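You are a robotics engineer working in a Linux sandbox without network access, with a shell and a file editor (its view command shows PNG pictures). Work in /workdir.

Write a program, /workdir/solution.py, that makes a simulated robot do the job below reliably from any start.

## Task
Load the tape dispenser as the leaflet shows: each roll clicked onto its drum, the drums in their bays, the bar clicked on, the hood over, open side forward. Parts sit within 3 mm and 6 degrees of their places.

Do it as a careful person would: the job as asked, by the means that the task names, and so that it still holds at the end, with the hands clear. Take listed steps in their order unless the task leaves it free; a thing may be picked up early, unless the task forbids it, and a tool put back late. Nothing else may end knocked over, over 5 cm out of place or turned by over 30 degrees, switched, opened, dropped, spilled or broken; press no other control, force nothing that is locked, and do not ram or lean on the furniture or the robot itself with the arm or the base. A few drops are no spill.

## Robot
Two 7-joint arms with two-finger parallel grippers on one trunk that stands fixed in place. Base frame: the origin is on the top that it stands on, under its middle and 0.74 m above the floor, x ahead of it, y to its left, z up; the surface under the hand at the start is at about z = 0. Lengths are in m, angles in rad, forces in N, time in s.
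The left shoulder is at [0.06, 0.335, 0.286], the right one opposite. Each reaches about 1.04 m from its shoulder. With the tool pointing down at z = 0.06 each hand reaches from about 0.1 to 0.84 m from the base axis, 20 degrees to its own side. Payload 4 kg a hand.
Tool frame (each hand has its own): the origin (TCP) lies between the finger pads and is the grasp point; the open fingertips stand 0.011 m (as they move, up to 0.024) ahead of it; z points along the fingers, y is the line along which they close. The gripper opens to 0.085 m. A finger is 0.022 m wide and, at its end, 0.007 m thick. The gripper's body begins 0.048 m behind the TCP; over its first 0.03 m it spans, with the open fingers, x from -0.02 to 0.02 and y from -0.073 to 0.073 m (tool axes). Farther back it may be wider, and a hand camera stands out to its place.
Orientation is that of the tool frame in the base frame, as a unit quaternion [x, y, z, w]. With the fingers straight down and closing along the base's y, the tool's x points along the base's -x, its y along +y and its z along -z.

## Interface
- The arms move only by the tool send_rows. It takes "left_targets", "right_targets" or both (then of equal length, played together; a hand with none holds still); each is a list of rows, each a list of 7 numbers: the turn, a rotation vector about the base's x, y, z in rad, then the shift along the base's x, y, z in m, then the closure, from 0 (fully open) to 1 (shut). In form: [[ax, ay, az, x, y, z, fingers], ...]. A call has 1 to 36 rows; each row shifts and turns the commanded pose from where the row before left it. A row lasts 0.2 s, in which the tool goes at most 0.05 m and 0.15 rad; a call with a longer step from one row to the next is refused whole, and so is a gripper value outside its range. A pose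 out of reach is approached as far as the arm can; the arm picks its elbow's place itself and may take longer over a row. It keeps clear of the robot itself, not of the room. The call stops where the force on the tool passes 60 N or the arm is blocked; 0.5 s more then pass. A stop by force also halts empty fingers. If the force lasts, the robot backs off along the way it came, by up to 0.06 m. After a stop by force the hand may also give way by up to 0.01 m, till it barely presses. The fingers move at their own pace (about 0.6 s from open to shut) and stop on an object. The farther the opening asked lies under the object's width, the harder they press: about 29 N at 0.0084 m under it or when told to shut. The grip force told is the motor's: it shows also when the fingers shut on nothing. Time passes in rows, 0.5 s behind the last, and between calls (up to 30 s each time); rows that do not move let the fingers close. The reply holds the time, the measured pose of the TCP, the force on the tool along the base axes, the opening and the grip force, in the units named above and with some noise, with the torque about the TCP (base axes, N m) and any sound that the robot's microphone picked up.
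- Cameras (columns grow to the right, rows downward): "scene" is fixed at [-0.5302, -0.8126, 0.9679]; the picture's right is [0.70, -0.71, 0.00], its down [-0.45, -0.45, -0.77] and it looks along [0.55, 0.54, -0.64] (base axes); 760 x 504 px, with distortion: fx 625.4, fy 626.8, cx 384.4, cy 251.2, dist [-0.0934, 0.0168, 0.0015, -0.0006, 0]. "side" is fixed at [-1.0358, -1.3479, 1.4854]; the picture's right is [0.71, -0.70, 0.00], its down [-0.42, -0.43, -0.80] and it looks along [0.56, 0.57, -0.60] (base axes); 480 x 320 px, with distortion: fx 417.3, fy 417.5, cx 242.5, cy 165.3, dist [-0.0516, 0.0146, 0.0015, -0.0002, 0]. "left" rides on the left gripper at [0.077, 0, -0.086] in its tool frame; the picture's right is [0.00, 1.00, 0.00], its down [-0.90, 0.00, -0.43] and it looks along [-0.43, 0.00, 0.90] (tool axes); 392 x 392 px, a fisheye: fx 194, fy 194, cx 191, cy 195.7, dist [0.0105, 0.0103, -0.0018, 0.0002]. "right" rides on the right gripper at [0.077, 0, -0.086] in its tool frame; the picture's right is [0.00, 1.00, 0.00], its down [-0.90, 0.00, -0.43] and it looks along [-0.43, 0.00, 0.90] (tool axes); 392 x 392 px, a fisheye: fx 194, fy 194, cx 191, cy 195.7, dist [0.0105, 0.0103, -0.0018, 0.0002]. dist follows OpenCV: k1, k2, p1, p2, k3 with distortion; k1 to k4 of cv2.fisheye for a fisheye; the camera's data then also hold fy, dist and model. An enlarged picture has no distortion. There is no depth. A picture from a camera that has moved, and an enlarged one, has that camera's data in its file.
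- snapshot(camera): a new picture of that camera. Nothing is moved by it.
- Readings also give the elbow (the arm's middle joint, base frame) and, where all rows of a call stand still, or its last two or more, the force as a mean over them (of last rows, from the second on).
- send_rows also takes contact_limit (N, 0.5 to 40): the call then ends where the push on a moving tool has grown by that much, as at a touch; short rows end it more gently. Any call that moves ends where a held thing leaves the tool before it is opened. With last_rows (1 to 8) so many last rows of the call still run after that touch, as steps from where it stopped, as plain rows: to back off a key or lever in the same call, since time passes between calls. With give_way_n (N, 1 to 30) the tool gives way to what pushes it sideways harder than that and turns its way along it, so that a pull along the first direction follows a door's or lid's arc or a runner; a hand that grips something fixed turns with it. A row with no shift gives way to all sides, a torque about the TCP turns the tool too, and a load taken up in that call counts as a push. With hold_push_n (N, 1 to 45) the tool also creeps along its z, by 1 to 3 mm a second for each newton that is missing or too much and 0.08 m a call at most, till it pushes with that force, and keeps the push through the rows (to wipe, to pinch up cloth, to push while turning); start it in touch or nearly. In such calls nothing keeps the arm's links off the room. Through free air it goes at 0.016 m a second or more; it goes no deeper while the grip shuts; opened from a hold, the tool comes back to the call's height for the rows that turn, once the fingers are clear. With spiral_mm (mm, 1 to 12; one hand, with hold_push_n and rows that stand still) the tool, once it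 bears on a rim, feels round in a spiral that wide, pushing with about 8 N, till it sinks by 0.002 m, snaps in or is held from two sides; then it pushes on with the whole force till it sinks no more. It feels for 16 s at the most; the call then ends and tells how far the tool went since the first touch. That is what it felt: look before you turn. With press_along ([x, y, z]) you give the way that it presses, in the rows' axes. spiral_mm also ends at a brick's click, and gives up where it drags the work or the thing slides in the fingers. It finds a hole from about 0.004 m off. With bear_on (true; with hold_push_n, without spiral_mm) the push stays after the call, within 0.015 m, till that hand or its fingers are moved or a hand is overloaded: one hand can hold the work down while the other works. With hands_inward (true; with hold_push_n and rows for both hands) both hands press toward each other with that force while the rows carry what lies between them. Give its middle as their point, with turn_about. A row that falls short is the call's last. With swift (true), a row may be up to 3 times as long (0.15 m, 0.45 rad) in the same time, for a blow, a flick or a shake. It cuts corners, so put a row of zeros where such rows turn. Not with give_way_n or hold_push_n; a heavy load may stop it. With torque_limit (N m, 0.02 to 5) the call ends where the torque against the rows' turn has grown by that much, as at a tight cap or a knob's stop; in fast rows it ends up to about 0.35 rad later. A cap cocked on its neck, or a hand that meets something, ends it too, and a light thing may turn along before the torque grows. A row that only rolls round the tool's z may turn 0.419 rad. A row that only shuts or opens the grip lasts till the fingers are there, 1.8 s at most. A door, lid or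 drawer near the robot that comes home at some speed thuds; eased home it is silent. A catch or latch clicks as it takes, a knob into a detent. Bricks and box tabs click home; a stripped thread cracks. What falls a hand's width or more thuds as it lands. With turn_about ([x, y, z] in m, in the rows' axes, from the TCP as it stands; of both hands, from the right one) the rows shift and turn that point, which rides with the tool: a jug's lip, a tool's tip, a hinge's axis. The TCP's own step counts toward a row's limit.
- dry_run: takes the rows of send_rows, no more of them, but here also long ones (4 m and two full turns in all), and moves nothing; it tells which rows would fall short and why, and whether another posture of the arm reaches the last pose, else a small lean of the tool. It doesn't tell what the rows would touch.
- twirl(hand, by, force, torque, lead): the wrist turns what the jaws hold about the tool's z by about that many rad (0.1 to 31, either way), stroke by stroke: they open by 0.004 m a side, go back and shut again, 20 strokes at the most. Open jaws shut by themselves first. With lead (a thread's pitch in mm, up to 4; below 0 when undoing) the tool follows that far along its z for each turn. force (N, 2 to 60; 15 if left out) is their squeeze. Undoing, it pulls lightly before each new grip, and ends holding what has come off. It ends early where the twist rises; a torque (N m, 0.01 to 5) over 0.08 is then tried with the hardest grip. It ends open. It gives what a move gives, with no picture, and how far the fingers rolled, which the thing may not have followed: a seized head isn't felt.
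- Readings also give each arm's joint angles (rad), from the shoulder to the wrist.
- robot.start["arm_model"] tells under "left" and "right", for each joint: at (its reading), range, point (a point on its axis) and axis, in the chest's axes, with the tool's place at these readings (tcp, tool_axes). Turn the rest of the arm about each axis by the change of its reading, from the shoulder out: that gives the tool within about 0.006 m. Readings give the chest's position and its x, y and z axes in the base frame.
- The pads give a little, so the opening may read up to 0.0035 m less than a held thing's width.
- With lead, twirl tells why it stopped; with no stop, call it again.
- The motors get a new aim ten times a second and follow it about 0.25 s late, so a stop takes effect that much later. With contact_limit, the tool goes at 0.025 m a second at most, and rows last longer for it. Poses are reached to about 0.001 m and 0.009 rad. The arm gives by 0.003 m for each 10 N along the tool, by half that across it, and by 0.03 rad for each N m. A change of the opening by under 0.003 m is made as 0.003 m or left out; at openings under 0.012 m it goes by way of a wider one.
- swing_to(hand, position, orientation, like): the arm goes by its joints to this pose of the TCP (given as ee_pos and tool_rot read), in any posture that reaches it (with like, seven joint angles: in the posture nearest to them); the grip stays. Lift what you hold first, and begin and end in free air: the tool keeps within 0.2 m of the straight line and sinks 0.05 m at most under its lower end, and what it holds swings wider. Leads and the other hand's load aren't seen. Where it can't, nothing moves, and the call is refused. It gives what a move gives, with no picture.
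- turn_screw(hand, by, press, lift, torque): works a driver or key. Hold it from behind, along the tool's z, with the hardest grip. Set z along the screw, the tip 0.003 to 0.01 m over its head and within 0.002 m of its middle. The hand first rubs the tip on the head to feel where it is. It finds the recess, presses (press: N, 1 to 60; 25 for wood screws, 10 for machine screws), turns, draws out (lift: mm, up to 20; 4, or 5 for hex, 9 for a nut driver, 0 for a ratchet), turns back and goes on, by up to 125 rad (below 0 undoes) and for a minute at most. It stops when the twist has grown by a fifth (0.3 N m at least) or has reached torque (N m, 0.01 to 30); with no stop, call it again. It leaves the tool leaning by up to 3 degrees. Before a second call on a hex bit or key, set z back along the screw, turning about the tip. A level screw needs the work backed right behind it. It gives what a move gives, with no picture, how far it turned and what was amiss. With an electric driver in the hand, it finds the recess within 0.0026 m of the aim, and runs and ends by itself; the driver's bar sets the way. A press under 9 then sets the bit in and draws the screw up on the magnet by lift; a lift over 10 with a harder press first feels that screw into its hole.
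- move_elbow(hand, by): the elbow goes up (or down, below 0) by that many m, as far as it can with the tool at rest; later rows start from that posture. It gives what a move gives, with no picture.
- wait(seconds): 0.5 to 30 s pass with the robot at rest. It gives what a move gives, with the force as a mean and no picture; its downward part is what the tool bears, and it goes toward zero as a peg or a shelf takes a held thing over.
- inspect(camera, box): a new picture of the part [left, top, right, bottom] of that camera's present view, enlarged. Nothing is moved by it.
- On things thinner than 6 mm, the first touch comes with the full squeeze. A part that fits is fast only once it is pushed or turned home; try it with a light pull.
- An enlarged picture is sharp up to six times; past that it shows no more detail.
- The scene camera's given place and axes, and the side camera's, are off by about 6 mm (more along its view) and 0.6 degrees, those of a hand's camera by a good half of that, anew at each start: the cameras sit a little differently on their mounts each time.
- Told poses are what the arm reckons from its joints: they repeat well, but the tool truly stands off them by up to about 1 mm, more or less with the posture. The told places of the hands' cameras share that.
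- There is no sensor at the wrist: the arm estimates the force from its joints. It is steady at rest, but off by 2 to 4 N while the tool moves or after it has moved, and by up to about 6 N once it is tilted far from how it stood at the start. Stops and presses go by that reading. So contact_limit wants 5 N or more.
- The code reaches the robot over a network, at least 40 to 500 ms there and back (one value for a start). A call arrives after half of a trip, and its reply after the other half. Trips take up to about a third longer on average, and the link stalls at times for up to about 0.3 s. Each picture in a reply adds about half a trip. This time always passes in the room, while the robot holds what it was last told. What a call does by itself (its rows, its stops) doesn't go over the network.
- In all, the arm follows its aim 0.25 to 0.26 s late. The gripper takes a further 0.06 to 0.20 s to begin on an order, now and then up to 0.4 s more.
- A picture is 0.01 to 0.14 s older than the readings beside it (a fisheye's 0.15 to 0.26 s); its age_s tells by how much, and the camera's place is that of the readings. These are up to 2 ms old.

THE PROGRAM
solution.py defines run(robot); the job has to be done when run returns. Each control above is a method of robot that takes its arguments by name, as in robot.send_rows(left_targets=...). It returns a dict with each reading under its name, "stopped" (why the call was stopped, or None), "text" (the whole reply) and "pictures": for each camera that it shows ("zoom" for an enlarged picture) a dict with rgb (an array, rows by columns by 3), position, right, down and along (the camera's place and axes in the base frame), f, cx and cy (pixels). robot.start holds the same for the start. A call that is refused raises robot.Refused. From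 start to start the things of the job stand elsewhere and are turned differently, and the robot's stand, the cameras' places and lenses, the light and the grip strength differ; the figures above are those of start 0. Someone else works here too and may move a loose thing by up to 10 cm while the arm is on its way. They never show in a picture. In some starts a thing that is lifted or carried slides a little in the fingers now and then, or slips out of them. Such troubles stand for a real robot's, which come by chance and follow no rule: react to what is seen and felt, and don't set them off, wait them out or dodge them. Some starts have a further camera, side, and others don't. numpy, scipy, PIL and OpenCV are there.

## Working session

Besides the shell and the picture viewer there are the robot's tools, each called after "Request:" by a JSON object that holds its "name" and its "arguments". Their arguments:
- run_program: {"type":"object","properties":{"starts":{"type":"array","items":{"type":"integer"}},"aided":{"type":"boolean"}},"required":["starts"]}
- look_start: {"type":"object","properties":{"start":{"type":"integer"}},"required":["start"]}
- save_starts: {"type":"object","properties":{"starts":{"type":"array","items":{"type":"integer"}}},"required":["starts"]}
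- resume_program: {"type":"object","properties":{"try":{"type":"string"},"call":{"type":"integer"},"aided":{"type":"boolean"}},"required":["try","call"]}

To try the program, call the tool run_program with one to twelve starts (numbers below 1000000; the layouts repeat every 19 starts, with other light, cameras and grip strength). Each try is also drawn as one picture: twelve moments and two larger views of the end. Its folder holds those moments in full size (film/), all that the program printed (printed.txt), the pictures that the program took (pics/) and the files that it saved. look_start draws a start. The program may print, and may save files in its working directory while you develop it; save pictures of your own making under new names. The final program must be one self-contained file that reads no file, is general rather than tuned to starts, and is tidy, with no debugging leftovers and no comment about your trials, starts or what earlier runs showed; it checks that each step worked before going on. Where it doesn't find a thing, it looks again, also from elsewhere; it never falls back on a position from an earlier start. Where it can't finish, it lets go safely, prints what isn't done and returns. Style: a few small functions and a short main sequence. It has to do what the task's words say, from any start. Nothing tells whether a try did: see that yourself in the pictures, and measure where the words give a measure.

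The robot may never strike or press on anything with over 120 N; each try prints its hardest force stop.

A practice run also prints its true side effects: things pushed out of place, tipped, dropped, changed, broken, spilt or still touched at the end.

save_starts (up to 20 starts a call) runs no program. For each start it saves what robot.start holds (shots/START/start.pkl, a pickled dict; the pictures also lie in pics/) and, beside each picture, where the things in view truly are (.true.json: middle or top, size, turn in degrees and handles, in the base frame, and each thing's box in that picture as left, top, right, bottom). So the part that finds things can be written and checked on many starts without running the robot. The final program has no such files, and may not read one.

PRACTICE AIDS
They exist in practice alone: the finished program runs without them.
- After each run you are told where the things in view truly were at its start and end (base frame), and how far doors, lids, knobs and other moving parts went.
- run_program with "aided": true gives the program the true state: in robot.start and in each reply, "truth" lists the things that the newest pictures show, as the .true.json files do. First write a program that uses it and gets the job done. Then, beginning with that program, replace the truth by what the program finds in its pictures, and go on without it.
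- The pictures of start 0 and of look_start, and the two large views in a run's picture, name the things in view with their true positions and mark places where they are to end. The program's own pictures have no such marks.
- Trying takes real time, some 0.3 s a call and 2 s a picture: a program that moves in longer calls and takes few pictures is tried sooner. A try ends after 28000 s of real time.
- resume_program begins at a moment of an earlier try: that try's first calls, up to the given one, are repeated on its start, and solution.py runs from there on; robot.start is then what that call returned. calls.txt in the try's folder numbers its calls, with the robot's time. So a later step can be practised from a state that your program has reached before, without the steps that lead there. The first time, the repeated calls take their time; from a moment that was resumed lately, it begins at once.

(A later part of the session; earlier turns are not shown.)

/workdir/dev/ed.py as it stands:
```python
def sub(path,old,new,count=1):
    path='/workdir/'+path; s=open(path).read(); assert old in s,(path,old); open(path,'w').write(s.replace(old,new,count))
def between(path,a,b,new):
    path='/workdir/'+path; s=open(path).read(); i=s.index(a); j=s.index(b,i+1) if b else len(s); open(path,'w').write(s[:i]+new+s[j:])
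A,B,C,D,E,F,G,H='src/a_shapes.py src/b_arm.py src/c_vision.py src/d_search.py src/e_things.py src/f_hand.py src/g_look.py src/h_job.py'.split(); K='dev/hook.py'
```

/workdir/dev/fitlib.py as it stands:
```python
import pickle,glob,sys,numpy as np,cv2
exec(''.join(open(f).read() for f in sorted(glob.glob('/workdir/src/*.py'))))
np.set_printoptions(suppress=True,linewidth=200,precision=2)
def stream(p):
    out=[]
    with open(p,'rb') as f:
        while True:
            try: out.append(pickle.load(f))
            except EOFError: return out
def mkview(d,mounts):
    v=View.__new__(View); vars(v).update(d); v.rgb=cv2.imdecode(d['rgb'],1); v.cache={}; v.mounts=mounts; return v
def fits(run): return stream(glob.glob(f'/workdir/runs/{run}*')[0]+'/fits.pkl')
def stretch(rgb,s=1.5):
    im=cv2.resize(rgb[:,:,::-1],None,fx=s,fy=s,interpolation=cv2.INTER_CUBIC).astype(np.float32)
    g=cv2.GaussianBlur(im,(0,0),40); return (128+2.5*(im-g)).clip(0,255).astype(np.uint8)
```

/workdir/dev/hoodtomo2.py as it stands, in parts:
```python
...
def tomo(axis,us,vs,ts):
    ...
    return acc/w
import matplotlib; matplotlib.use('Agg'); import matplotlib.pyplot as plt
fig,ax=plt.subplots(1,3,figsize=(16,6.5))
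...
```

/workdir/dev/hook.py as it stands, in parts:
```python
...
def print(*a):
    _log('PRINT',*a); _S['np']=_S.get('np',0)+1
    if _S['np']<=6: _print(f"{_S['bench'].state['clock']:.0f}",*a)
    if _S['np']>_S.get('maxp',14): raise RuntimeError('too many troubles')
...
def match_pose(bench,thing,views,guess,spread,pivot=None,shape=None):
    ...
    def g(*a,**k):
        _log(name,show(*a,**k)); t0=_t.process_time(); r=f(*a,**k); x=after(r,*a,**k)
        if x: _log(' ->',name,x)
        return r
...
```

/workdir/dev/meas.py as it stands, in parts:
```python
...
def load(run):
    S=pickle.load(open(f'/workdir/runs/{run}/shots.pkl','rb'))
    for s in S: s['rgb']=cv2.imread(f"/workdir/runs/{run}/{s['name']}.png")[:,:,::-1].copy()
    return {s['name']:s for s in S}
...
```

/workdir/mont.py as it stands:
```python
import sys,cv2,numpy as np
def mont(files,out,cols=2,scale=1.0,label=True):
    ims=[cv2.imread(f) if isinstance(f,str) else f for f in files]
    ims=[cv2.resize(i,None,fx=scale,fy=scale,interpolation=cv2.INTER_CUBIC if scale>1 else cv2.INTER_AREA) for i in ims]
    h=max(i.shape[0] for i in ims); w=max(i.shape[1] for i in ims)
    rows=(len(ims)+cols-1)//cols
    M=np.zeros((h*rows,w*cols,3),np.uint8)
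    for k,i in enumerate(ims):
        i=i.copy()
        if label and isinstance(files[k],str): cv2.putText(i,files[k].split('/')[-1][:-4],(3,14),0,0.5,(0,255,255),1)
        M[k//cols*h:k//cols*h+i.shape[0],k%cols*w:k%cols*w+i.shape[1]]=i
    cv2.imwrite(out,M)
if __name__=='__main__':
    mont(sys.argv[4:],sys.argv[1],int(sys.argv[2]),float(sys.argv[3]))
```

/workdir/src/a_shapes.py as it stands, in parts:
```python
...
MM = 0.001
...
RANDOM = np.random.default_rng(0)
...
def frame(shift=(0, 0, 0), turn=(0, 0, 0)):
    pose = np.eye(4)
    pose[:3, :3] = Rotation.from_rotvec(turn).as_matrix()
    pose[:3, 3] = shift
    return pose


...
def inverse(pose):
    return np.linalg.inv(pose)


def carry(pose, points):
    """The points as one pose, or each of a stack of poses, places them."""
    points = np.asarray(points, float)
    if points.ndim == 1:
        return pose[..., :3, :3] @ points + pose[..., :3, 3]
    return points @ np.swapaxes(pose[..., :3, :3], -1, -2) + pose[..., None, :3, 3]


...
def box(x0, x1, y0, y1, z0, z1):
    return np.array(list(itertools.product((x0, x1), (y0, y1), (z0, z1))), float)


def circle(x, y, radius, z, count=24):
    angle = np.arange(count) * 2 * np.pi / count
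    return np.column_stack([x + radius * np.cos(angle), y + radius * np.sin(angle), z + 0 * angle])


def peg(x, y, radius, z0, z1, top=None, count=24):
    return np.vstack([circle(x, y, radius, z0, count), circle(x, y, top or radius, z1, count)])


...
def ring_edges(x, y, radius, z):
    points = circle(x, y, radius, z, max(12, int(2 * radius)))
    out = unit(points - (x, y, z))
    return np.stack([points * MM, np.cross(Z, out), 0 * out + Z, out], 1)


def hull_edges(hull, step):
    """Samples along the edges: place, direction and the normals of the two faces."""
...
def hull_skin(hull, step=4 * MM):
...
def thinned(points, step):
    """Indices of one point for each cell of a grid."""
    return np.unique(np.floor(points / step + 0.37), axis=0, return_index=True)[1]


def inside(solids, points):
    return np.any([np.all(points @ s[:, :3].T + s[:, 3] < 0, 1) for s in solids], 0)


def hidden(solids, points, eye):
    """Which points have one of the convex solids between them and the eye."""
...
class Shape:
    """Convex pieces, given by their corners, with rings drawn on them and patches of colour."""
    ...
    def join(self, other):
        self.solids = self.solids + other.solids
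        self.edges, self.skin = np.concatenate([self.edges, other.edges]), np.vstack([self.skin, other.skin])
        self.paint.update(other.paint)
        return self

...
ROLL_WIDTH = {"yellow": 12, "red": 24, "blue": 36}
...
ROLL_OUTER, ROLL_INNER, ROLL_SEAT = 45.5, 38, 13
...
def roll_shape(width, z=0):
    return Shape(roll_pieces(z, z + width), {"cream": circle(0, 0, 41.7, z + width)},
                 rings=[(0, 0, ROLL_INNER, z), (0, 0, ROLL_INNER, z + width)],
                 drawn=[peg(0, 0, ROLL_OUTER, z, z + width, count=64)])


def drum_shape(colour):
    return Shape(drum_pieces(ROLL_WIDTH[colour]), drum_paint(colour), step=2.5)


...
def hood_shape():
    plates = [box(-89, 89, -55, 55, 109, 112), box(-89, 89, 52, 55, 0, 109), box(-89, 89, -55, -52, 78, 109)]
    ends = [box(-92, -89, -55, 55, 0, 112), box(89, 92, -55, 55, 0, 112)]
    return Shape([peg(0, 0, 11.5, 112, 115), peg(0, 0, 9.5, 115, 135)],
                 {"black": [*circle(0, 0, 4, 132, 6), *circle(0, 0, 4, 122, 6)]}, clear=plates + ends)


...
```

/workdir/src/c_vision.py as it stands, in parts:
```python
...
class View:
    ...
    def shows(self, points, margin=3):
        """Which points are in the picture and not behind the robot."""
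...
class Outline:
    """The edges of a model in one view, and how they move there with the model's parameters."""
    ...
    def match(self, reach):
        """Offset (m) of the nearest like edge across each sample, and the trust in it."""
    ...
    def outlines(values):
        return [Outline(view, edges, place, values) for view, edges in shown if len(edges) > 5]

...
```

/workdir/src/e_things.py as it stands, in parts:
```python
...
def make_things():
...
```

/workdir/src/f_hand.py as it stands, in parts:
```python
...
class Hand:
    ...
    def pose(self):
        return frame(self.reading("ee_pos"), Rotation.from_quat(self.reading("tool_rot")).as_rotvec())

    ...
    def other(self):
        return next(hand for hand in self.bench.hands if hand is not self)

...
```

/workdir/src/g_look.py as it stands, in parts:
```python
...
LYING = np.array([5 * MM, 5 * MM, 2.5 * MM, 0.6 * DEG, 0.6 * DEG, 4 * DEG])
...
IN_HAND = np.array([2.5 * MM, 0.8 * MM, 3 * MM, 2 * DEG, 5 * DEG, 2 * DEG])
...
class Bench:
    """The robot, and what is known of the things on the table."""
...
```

```bash
cd /workdir; python3 - <<'E'
s=open('/workdir/dev/hoodtomo2.py').read()
s=s[:s.index('import matplotlib')]+'''
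ims=[]
for (axis,us,vs,ts) in ((0,np.arange(-66,66,.5),np.arange(-8,124,.5),(-70,-50,-30,30,50,70)),(1,np.r_[np.arange(-105,-70,.5),np.arange(70,105,.5)],np.arange(-8,124,.5),(-40,-20,0,20,40)),(2,np.r_[np.arange(-105,-70,.5),np.arange(70,105,.5)],np.arange(-66,66,.5),(15,30,45,60,95))):
    M=tomo(axis,us,vs,ts).astype(np.float32); im=cv2.applyColorMap(cv2.resize((M[::-1]/.6*255).clip(0,255).astype(np.uint8),None,fx=2.3,fy=2.3),cv2.COLORMAP_VIRIDIS); ims.append(cv2.copyMakeBorder(im,0,0,0,8,cv2.BORDER_CONSTANT))
    mx=(M==cv2.dilate(M,np.ones((5,5))))&(M>.15); print(axis,[(us[j].item(),vs[i].item(),round(M[i,j].item(),2)) for i,j in sorted(np.argwhere(mx).tolist(),key=lambda p:-M[p[0],p[1]])[:14]])
cv2.imwrite('/workdir/view/m.png',np.hstack(ims))
'''
open('/workdir/dev/hoodtomo2.py','w').write(s)
E
python3 dev/hoodtomo2.py
```

```text
0 [(-55.0, 112.0, 0.48), (55.0, 111.5, 0.32), (-52.5, 74.5, 0.26), (-53.5, 72.0, 0.25), (-61.5, 85.5, 0.23), (-62.5, 81.0, 0.2), (-60.5, 91.5, 0.2), (58.5, 97.5, 0.19), (-66.0, 67.0, 0.16)]
1 [(-92.0, 112.0, 0.84), (89.0, 110.5, 0.82), (-89.5, 112.0, 0.8), (92.0, 111.0, 0.8), (92.0, 109.0, 0.78), (-92.0, 84.0, 0.26), (-92.0, 87.0, 0.26), (-92.0, 89.5, 0.26), (-91.5, 95.0, 0.25), (-93.5, 80.0, 0.25), (-92.0, 0.0, 0.23), (-89.5, 2.0, 0.23), (92.0, -2.5, 0.22), (-94.5, 69.5, 0.22)]
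2 [(-89.0, -54.5, 0.51), (-91.5, -55.5, 0.49), (-92.0, 55.0, 0.42), (89.0, -54.5, 0.42), (92.0, -55.0, 0.42), (-91.5, 52.5, 0.39), (-89.0, 52.5, 0.37), (91.0, 55.0, 0.31), (92.5, 54.5, 0.3), (90.0, 52.0, 0.29), (-97.5, -59.5, 0.18), (-92.0, -43.0, 0.18), (-92.0, -40.5, 0.18), (-92.0, 64.5, 0.18)]
```

View /workdir/view/m.png

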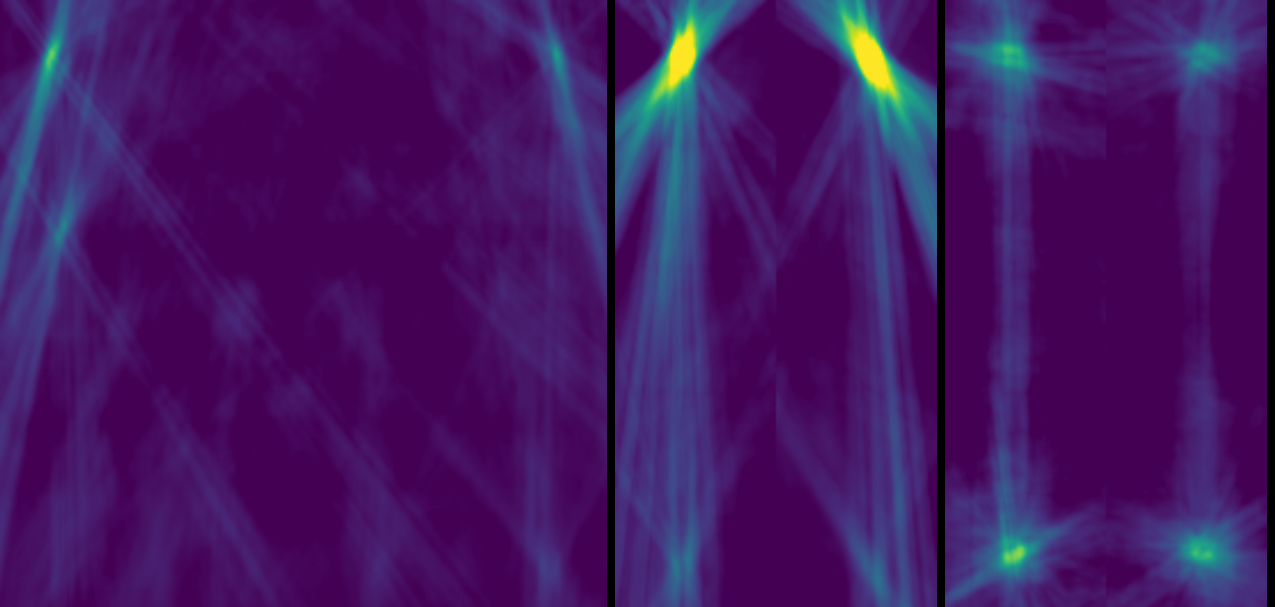

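```bash
cd /workdir; cat > dev/hoodstat.py <<'E'
exec(open('/workdir/dev/fitlib.py').read())
from collections import defaultdict
data=pickle.load(open('/workdir/dev/hoodviews.pkl','rb'))
zs=float(sys.argv[1])
B=dict(top=box(-89, 89, -55, 55, 109, 112),back=box(-89, 89, 52, 55, 0, 109),skirt=box(-89, 89, -55, -52, zs, 109),endA=box(-92, -89, -55, 55, 0, 112),endB=box(89, 92, -55, 55, 0, 112))
St=defaultdict(list)
for x in data:
    v=mkview(x['view'],x['mounts']); eye=carry(inverse(x['pose']),v.pose[:3,3])
    for nm,b in B.items():
        E=hull_edges(ConvexHull(b*MM),3*MM); E=E[v.shows(carry(x['pose'],E[:,0]))]
        if len(E)<5: continue
        o=Outline(v,E,lambda val,p:carry(x['pose'],p),np.zeros(1)); off,tr=o.match(1.2*MM); ok=(tr>0.4)&(np.abs(off)<0.5*MM+0.7/o.scale)
        f1=np.sum(E[:,2]*(eye-E[:,0]),1)>0; f2=np.sum(E[:,3]*(eye-E[:,0]),1)>0
        for e,k,a in zip(E,ok,f1.astype(int)+f2):
            ax=np.abs(e[1]).argmax(); p=(e[0]/MM).round(); p[0]=abs(p[0]); p[ax]=np.nan
            if nm.startswith('end') or ax==0: St[(nm[:3],*[None if np.isnan(q) else int(q) for q in p]),a].append(k)
for key in sorted({k for k,a in St},key=str): print(key,' '.join(f"{n}:{np.mean(St[key,a]):.2f}({len(St[key,a])//100})" if St[key,a] else f'{n}:-' for a,n in((0,'back'),(1,'sil'),(2,'front'))))
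E
python3 dev/hoodstat.py 75; for z in 72 73 74 76; do echo $z; python3 dev/hoodstat.py $z | grep "ski.*, $z)"; done
```

```text
('bac', None, 52, 0) back:0.40(6) sil:0.32(19) front:-
('bac', None, 52, 109) back:- sil:0.44(6) front:0.31(17)
('bac', None, 55, 0) back:0.19(19) sil:0.35(6) front:-
('bac', None, 55, 109) back:- sil:0.41(17) front:0.49(6)
('end', 89, -55, None) back:0.68(3) sil:0.56(19) front:0.57(5)
('end', 89, 55, None) back:0.49(3) sil:0.45(20) front:0.46(6)
('end', 89, None, 0) back:0.55(5) sil:0.37(26) front:-
('end', 89, None, 112) back:- sil:0.84(5) front:0.69(25)
('end', 92, -55, None) back:0.43(18) sil:0.69(9) front:0.70(0)
('end', 92, 55, None) back:0.49(19) sil:0.51(8) front:0.92(1)
('end', 92, None, 0) back:0.24(27) sil:0.75(4) front:-
('end', 92, None, 112) back:- sil:0.85(26) front:0.86(4)
('end', None, -55, 0) back:0.20(0) sil:0.40(0) front:-
('end', None, -55, 112) back:- sil:0.45(0) front:0.50(0)
('end', None, 55, 0) back:0.10(0) sil:0.36(0) front:-
('end', None, 55, 112) back:- sil:0.58(0) front:0.59(0)
('ski', None, -52, 109) back:- sil:0.63(5) front:0.46(18)
('ski', None, -52, 75) back:0.67(5) sil:0.59(19) front:-
('ski', None, -55, 109) back:- sil:0.42(18) front:0.72(5)
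('ski', None, -55, 75) back:0.20(19) sil:0.63(5) front:-
('top', None, -55, 109) back:0.45(18) sil:0.72(5) front:-
('top', None, -55, 112) back:- sil:0.84(18) front:0.81(5)
('top', None, 55, 109) back:0.44(17) sil:0.50(6) front:-
('top', None, 55, 112) back:- sil:0.64(17) front:0.59(6)
72
('ski', None, -52, 72) back:0.40(5) sil:0.18(19) front:-
('ski', None, -55, 72) back:0.27(19) sil:0.28(5) front:-
73
('ski', None, -52, 73) back:0.55(5) sil:0.33(19) front:-
('ski', None, -55, 73) back:0.22(19) sil:0.49(5) front:-
74
('ski', None, -52, 74) back:0.70(5) sil:0.53(19) front:-
('ski', None, -55, 74) back:0.21(19) sil:0.62(5) front:-
76
('ski', None, -52, 76) back:0.45(5) sil:0.56(19) front:-
('ski', None, -55, 76) back:0.21(19) sil:0.47(5) front:-
```

```bash
cd /workdir; python3 - <<'E'
exec(open('/workdir/dev/ed.py').read())
between(A,'class Shape:','def lattice','''class Shape:
    """Convex pieces, given by their corners, with rings drawn on them and patches of colour.

    Creases show from every side; edges of round or clear pieces show only as outlines.
    """

    def __init__(self, pieces, paint, rings=(), drawn=None, clear=(), step=3):
        def hulls(corner_sets):
            return [ConvexHull(corners * MM) for corners in corner_sets]

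        self.solids = [np.unique(hull.equations.round(7), axis=0) for hull in hulls(pieces)]
        edges = np.concatenate([hull_edges(hull, step * MM) for hull in hulls(drawn or pieces)])
        if not drawn:
            place, _, n1, n2 = edges.transpose(1, 0, 2)
            filled = sum(inside(self.solids, place + 0.4 * MM * (i * n1 + j * n2))
                         for i, j in ((1, -1), (1, 1), (-1, 1)))
            edges = edges[filled % 2 == 0]
        sharp = np.sum(edges[:, 2] * edges[:, 3], 1) < 0.9
        self.creases = np.concatenate([edges[sharp]] + [ring_edges(*ring) for ring in rings])
        self.outlines = np.concatenate([edges[~sharp]] + [hull_edges(hull, step * MM) for hull in hulls(clear)])
        skin = np.vstack([hull_skin(hull) for hull in hulls([*pieces, *clear])])
        self.skin = skin[thinned(skin, 3 * MM)]
        self.paint = {colour: np.array(points, float) * MM for colour, points in paint.items()}

    def join(self, other):
        for name in ("creases", "outlines", "skin"):
            setattr(self, name, np.concatenate([getattr(self, name), getattr(other, name)]))
        self.solids += other.solids
        self.paint.update(other.paint)
        return self

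    def visible(self, eye):
        """The edge samples that show from a place given in the shape's own frame."""
        place, _, n1, n2 = self.outlines.transpose(1, 0, 2)
        grazed = np.sum(n1 * (eye - place), 1) * np.sum(n2 * (eye - place), 1) < 0
        edges = np.concatenate([self.creases, self.outlines[grazed]])
        return edges[~hidden(self.solids, edges[:, 0], eye)]


''')
between(A,'def hood_shape','def board_shape','''def hood_shape():
    """The short skirt is what tells the front from the back, so it counts twice."""
    skirt, back = box(-89, 89, -55, -52, 75, 112), box(-89, 89, 52, 55, 0, 112)
    walls = [box(-89, 89, -55, 55, 109, 112), box(-92, -89, -55, 55, 0, 112), box(89, 92, -55, 55, 0, 112)]
    return Shape([peg(0, 0, 11.5, 112, 115), peg(0, 0, 9.5, 115, 135)],
                 {"black": [*circle(0, 0, 4, 132, 6), *circle(0, 0, 4, 122, 6)]}, clear=[skirt, skirt, back, *walls])


''')
E
cat > dev/hoodtest.py <<'E'
exec(open('/workdir/dev/fitlib.py').read())
data=pickle.load(open('/workdir/dev/hoodviews.pkl','rb'))
class Bn: unhidden=Bench.unhidden
b=Bn(); b.things=make_things(); h=b.things['hood']; R=[]
for x in data:
    for n,p in x['things'].items(): b.things[n].pose=p
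    v=mkview(x['view'],x['mounts']); g=x['pose']@frame(RANDOM.normal(size=3)*(.003,.003,0),Z*RANDOM.normal()*.03)
    p,s=match_pose(b,h,[v],g,LYING); p2,s2=match_pose(b,h,[v],g@h.twin,LYING)
    e=(carry(p,h.middle)-x['truth']['centre'])*1000; eye=carry(inverse(p),v.pose[:3,3])
    R.append((s,s-s2,*e)); 
    if s<.5 or s-s2<.05: print(x['run'],x['n'],x['held'],f'{s:.2f} {s-s2:.2f}',e,eye)
R=np.array(R); print(np.percentile(R,[0,10,50,90,100],axis=0))
E
python3 dev/hoodtest.py
```

```text
008_start0 26 False 0.68 0.01 [ 0.52  0.99 -1.6 ] [-0.08 -0.06  0.32]
022_start2 193 False 0.55 0.01 [ 1.57 -2.16 -1.57] [0.09 0.   0.36]
022_start3 26 False 0.68 0.04 [ 1.12 -1.15 -1.96] [-0.09 -0.03  0.32]
022_start4 26 False 0.58 0.04 [-0.81 -0.08 -1.88] [-0.07 -0.17  0.27]
022_start4 276 False 0.45 -0.03 [-0.83  0.04 -2.38] [-0.07 -0.17  0.27]
022_start4 279 False 0.54 0.04 [ 0.64 -0.13 -0.62] [-0.09  0.03  0.32]
022_start4 285 False 0.47 0.02 [-0.55  0.11 -1.23] [-0.   -0.    0.34]
022_start4 285 False 0.45 -0.01 [ 1.41  0.19 -2.3 ] [-0.16 -0.08  0.27]
022_start4 292 False 0.57 0.03 [ 0.41  0.78 -0.43] [-0.35  0.04  0.38]
022_start4 294 False 0.61 0.02 [-1.14 -1.23 -1.58] [ 0.02 -0.09  0.32]
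[[ 0.45 -0.03 -3.5  -2.16 -3.69]
 [ 0.54  0.02 -0.99 -1.22 -2.3 ]
 [ 0.65  0.1   0.04  0.01 -1.35]
 [ 0.75  0.16  1.3   1.11 -0.2 ]
 [ 0.82  0.19  3.06  2.2   0.32]]
```

```bash
cd /workdir; awk '$1>=925 && $1<=1000' runs/022_start4/log.txt | cut -c1-178 | head -48
```

```text
  925.8   width right 52.2/0.0 -> 31.1/32.6
  927.3   width left 10.0/32.5 -> 29.6/0.0
  929.5 put loaded blue drum right
  929.5 travel right [ 1.28  0.25 -0.    1.82  0.04  1.15  0.4 ] [0.17 0.01 0.24] 5deg
  938.1 locate_load 31.1 32.9
  938.1   fit#124 loaded blue drum r1 share 0.68 d [ 0.76 -1.54 -0.09] 5.0deg err [-0.49 -1.73  1.09] tilt 87.4/90 yaw 91.8/-83.0 0.1s
  938.1   fit#125 loaded blue drum r1 share 0.65 d [ 0.76 -2.51 -1.19] 7.5deg err [-0.49 -2.7  -0.01] tilt 87.5/90 yaw 92.0/-83.0 0.1s
  938.1   fit#126 dispenser r1 share 0.69 d [-0.01  0.32  0.06] 0.2deg err [ 0.63 -1.54  0.53] tilt 0.1/0 yaw -172.6/-173.0 0.1s
  938.1   fit#127 dispenser r1 share 0.68 d [-0.    0.31  0.07] 0.2deg err [ 0.63 -1.54  0.55] tilt 0.1/0 yaw -172.6/-173.0 0.1s
  943.4 sink off [-0.69 -0.24 83.24] [-0.01 -0.03  0.11]
  951.1  -> sink True off [-0.59  0.16 -1.56] [-0.19  0.11  0.1 ] F [-1.0, 0.7, 1.7]
  951.1 locate_load 31.1 32.8
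  951.1   fit#128 loaded blue drum r1 share 0.67 d [0.44 0.52 0.03] 1.6deg err [-0.17 -2.09  1.  ] tilt 89.7/93 yaw 97.3/-79.0 0.1s
  951.1   fit#129 loaded blue drum r1 share 0.70 d [  1.17  -4.34 -16.93] 1.1deg err [  0.57  -6.95 -15.96] tilt 89.5/93 yaw 97.8/-79.0 0.1s
  951.1   fit#130 dispenser r1 share 0.67 d [0.16 0.09 0.24] 0.1deg err [ 0.79 -1.45  0.77] tilt 0.1/0 yaw -172.6/-173.0 0.1s
  951.1   fit#131 dispenser r1 share 0.68 d [0.16 0.09 0.26] 0.1deg err [ 0.79 -1.45  0.8 ] tilt 0.1/0 yaw -172.6/-173.0 0.1s
  956.7 sink off [ 0.18 -0.13 24.03] [ 0.3   0.02 -0.01]
  959.4    ! send_rows stopped in row 9 (right hand): the force on the tool changed by as much as was asked; the   
  961.0    ! send_rows stopped in row 4 (right hand): the force on the tool changed by as much as was asked; the   
  961.0  -> sink False off [-0.22  0.77 10.03] [-0.35 -0.06 -0.27] F [-3.0, 0.9, 0.2]
  962.6 locate_load 31.1 32.9
  962.6   fit#132 loaded blue drum r1 share 0.69 d [ 0.42 -3.16 -2.54] 3.8deg err [ 0.75 -3.94 -2.75] tilt 89.8/93 yaw 97.6/-79.0 0.1s
  962.6   fit#133 loaded blue drum r1 share 0.70 d [  0.86  -5.44 -16.7 ] 2.6deg err [  1.2   -6.22 -16.91] tilt 89.5/93 yaw 98.0/-79.0 0.1s
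  962.6   fit#134 dispenser r1 share 0.68 d [ 0.07  0.25 -0.1 ] 0.0deg err [ 0.87 -1.2   0.67] tilt 0.1/0 yaw -172.6/-173.0 0.1s
  962.6   fit#135 dispenser r1 share 0.69 d [ 0.08  0.26 -0.11] 0.0deg err [ 0.87 -1.19  0.66] tilt 0.1/0 yaw -172.6/-173.0 0.1s
  968.1 sink off [-0.23 -0.09 21.03] [0.01 0.18 0.31]
  970.7    ! send_rows stopped in row 8 (right hand): the force on the tool changed by as much as was asked; the   
  972.4    ! send_rows stopped in row 4 (right hand): the force on the tool changed by as much as was asked; the   
  972.4  -> sink False off [-0.53 -0.89  5.93] [ 0.12 -0.05 -0.1 ] F [0.6, -0.7, -0.2]
  974.0 locate_load 31.1 32.4
  974.0   fit#136 loaded blue drum r1 share 0.71 d [ 0.33 -1.9  -0.58] 2.5deg err [-0.39 -4.91 -2.19] tilt 90.4/94 yaw 97.2/-80.0 0.1s
  974.0   fit#137 loaded blue drum r1 share 0.69 d [  0.73  -2.92 -15.61] 5.8deg err [  0.02  -5.93 -17.22] tilt 90.3/94 yaw 97.6/-80.0 0.1s
  974.0   fit#138 dispenser r1 share 0.68 d [-0.18 -0.31  0.18] 0.1deg err [ 0.69 -1.51  0.85] tilt 0.2/0 yaw -172.5/-173.0 0.1s
  974.0   fit#139 dispenser r1 share 0.68 d [-0.18 -0.31  0.21] 0.1deg err [ 0.68 -1.51  0.89] tilt 0.2/0 yaw -172.5/-173.0 0.1s
  978.1 sink off [ 0.22  0.01 19.  ] [-0.16  0.34 -0.18]
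  980.3    ! send_rows stopped in row 6 (right hand): the force on the tool changed by as much as was asked; the   
  982.0    ! send_rows stopped in row 4 (right hand): the force on the tool changed by as much as was asked; the   
  982.0  -> sink False off [-0.98 -0.89  8.  ] [-0.3   0.16 -0.35] F [-2.9, -1.3, 1.5]
  983.5 locate_load 31.1 32.9
  983.5   fit#140 loaded blue drum r1 share 0.71 d [ 1.   -4.83 -4.7 ] 4.5deg err [ 1.04 -8.89 -7.89] tilt 90.0/94 yaw 97.9/-80.0 0.1s
  983.5   fit#141 loaded blue drum r1 share 0.67 d [  0.43  -0.32 -13.35] 1.3deg err [  0.48  -4.38 -16.54] tilt 90.0/94 yaw 98.0/-80.0 0.1s
  983.5   fit#142 dispenser r1 share 0.66 d [0.08 0.15 0.05] 0.1deg err [ 0.77 -1.36  0.9 ] tilt 0.2/0 yaw -172.5/-173.0 0.1s
  983.5   fit#143 dispenser r1 share 0.66 d [0.08 0.15 0.05] 0.1deg err [ 0.77 -1.36  0.9 ] tilt 0.2/0 yaw -172.5/-173.0 0.1s
  989.0 sink off [-0.29 -0.17 14.09] [ 0.08 -0.08 -0.31]
  991.0    ! send_rows stopped in row 5 (right hand): the force on the tool changed by as much as was asked; the   
  992.8    ! send_rows stopped in row 4 (right hand): the force on the tool changed by as much as was asked; the   
  992.8  -> sink False off [-0.19 -0.17  7.09] [-0.26  0.04 -0.15] F [0.0, -2.1, 2.5]
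  994.2 locate_load 31.1 32.4
```

```bash
cd /workdir; python3 mont.py view/m.png 3 0.75 runs/022_start4/f124.jpg runs/022_start4/f128.jpg runs/022_start4/f130.jpg
```

```text
(no output)
```

View /workdir/view/m.png

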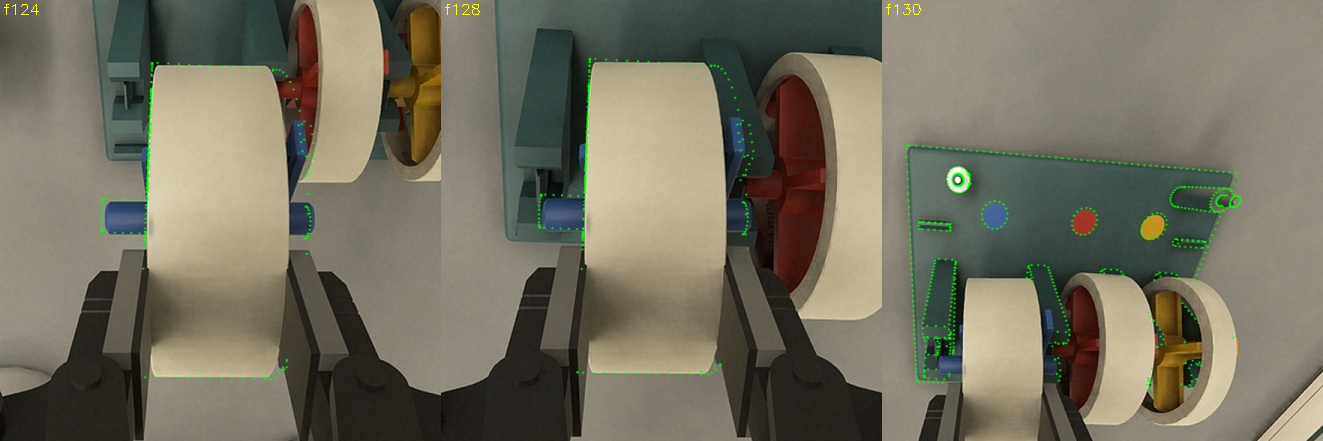

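```bash
cd /workdir; cat > dev/pinch.py <<'E'
exec(open('/workdir/dev/fitlib.py').read())
class Bn: unhidden=Bench.unhidden
b=Bn(); b.things=make_things()
F=[]
for d in sorted(glob.glob('/workdir/runs/022_start[1-5]')):
    seen=set()
    for f in stream(d+'/fits.pkl'):
        if f['name'].startswith('loaded') and f['pivot'] is not None and abs((inverse(f['pivot'])@f['guess'])[1,2])>.9:
            key=f['views'][0]['told'].round(4).tobytes()
            if key not in seen and sum(g['name']==f['name'] and g['d']==d for g in F)<3: seen.add(key); f['d']=d; F.append(f)
for colour,w in ROLL_WIDTH.items():
    for k in (1,.92,.89,.86):
        sh=drum_shape(colour).join(roll_shape(w*k,ROLL_SEAT+w*(1-k)/2)); R=[]
        for f in F:
            if colour not in f['name']: continue
            for n,p in f['things'].items(): b.things[n].pose=p
            t=b.things[f['name']]; v=mkview(f['views'][0],f['mounts'])
            p,s=match_pose(b,t,[v],f['guess'],IN_HAND,f['pivot'],sh); l=inverse(f['pivot'])@p
            R.append((s,*(carry(p,t.middle)-f['truth']['centre'])*1000,np.degrees(l[0,2]),np.degrees(l[2,2]),carry(l,t.middle)[1]*1000))
        R=np.array(R); print(colour,k,len(R),R.mean(0),R.std(0))
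E
python3 dev/pinch.py
```

```text
yellow 1 10 [ 0.75 -0.2   0.5   0.11  0.01  1.28  1.18] [0.06 0.75 1.4  0.87 0.7  0.87 0.76]
yellow 0.92 10 [ 0.78 -0.15  0.41  0.15  0.15  1.22  1.13] [0.05 0.74 1.29 0.8  0.29 0.62 0.73]
yellow 0.89 10 [ 0.77 -0.13  0.33  0.24  0.12  1.22  1.16] [0.06 0.77 1.21 0.87 0.21 0.5  0.77]
yellow 0.86 10 [ 0.73 -0.11  0.33  0.55  0.08  1.15  1.19] [0.04 0.76 1.09 0.94 0.39 0.4  0.8 ]
red 1 11 [ 0.58 -0.09 -0.5   0.49 -0.42  1.5   0.21] [0.06 1.12 1.07 0.69 0.94 1.87 1.41]
red 0.92 11 [ 0.62 -0.13 -0.64  0.06 -0.01  1.14  0.16] [0.04 1.22 1.37 0.75 0.48 1.63 1.64]
red 0.89 11 [ 0.68 -0.17 -0.66  0.09 -0.05  0.94  0.16] [0.07 1.16 1.34 0.71 0.27 1.43 1.64]
red 0.86 11 [ 0.66 -0.11 -0.57  0.57 -0.07  0.92  0.11] [0.04 1.01 1.18 0.76 0.22 1.31 1.57]
blue 1 13 [ 0.56 -0.35 -0.33  0.48 -0.62  1.04  0.18] [0.07 0.66 1.65 1.11 2.54 2.39 0.61]
blue 0.92 13 [ 0.56 -0.36 -0.09  0.11  0.23  0.43  0.31] [0.04 0.67 1.44 0.73 0.98 1.42 0.43]
blue 0.89 13 [ 0.58 -0.53 -0.22  0.41  0.06  0.56  0.44] [0.06 0.84 1.19 0.77 0.71 1.25 0.73]
blue 0.86 13 [ 0.59 -0.53 -0.08  0.93 -0.28  1.08  0.4 ] [0.11 1.03 1.17 0.97 0.68 1.72 1.35]
```

```bash
cd /workdir; cat truth.py; python3 - <<'E'
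import sys; sys.path.insert(0,'/workdir')
import truth,inspect
import glob,json
for s in (1,):
    T={}
    for f in glob.glob(f'/workdir/shots/{s}/pics/*.true.json'):
        j=json.load(open(f))
        for t in (j if isinstance(j,list) else j.get('things',[])): T[t['name']]=t
    for n,t in T.items(): print(n,t['centre'],t['yaw'],t['tilt'],t['foot_top_z'])
E
awk '$1>=735 && $1<=800' runs/022_start2/log.txt | grep -v "fit#"| cut -c1-160 | head -24; grep -h "   !" runs/022_start*/log.txt | cut -c12-120 | sed 's/row [0-9]*//g' | sort | uniq -c | sort -rn | head
```

```text
import json,glob
def truth(s):
    T={}
    for f in glob.glob(f'/workdir/shots/{s}/pics/*.true.json'):
        for t in json.load(open(f))['things']:
            T[t['name']]=t
    return T
bench tape dispenser [0.3, -0.263, 0.042] 84.0 0 [0.0, 0.084]
yellow drum [0.362, 0.307, 0.023] -91.0 0 [0.004, 0.042]
red drum [0.43, -0.048, 0.025] 6.0 0 [0.0, 0.05]
blue drum [0.326, -0.067, 0.031] -104.0 0 [0.0, 0.062]
clear dust hood [0.294, -0.617, 0.068] 15.0 0 [0.0, 0.135]
narrow tape roll [0.19, 0.234, 0.006] -79.0 0 [0.0, 0.012]
medium tape roll [0.156, 0.079, 0.012] 23.0 0 [0.0, 0.024]
wide tape roll [0.029, -0.207, 0.018] 100.0 0 [0.0, 0.036]
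tape rest bar [0.204, -0.45, 0.006] 36.0 0 [0.0, 0.012]
leaflet [0.602, -0.129, 0.133] -93.0 0 [0.0, 0.265]
loading board [0.36, 0.205, 0.007] -91.0 0 [0.0, 0.014]
  736.7   hold off [ 0.28  0.87 -0.71] [-0.86  0.68  0.03  1.79 -0.04  0.67 -1.79]
  737.8   width left 31.9/0.0 -> 9.9/43.7
  741.5 hand_over left
  741.5 travel left [ 1.14  0.47 -0.    1.49 -0.05  1.02  0.28] [ 0.27 -0.16  0.24] 10deg
  759.5 locate_load 9.9 44.2
  761.1 travel right [-0.78  0.78  0.    2.03 -0.62  1.66 -1.76] [ 0.29 -0.31  0.23] 80deg
  761.1 PRINT no free way for the right arm; trying again
  761.1 hand_over left
  761.1 travel left [ 1.14  0.47 -0.    1.49 -0.05  1.02  0.28] [ 0.27 -0.16  0.24] 10deg
  779.9 locate_load 9.9 43.6
  779.9 travel right [-0.78  0.79  0.    2.03 -0.62  1.66  1.38] [ 0.29 -0.31  0.23] 80deg
  779.9 PRINT no free way for the right arm; trying again
  779.9 hand_over left
  779.9 travel left [ 1.05  0.16  0.    1.93  0.08  0.89 -0.39] [ 0.27 -0.    0.24] 10deg
  799.6 locate_load 9.9 43.4
  799.6 travel right [-0.05  0.89  0.    1.68 -0.85  1.78 -1.97] [ 0.36 -0.11  0.23] 80deg
     68 ! send_rows stopped in  (right hand): the force on the tool changed by as much as was asked; the   
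     47 ! send_rows stopped in  (left hand): the force on the tool changed by as much as was asked; the c  
     18 ! send_rows  snap 
     12 ! send_rows   left hand out of reach, approached as far as the arm can:  (: joint 4, 6 at its end (
     11 ! send_rows stopped in  (left hand): the force on the tool changed by as much as was asked; the   
      8 ! send_rows stopped in  (right hand): the held thing left the tool; the commanded pose is now the  
      8 ! send_rows stopped in  (left hand): the held thing left the tool; the commanded pose is now the   
      7 ! send_rows stopped in  (right hand): the force on the tool changed by as much as was asked; the  
      6 ! send_rows   left hand out of reach, approached as far as the arm can:  (: joint 6 at its end (1 i
```

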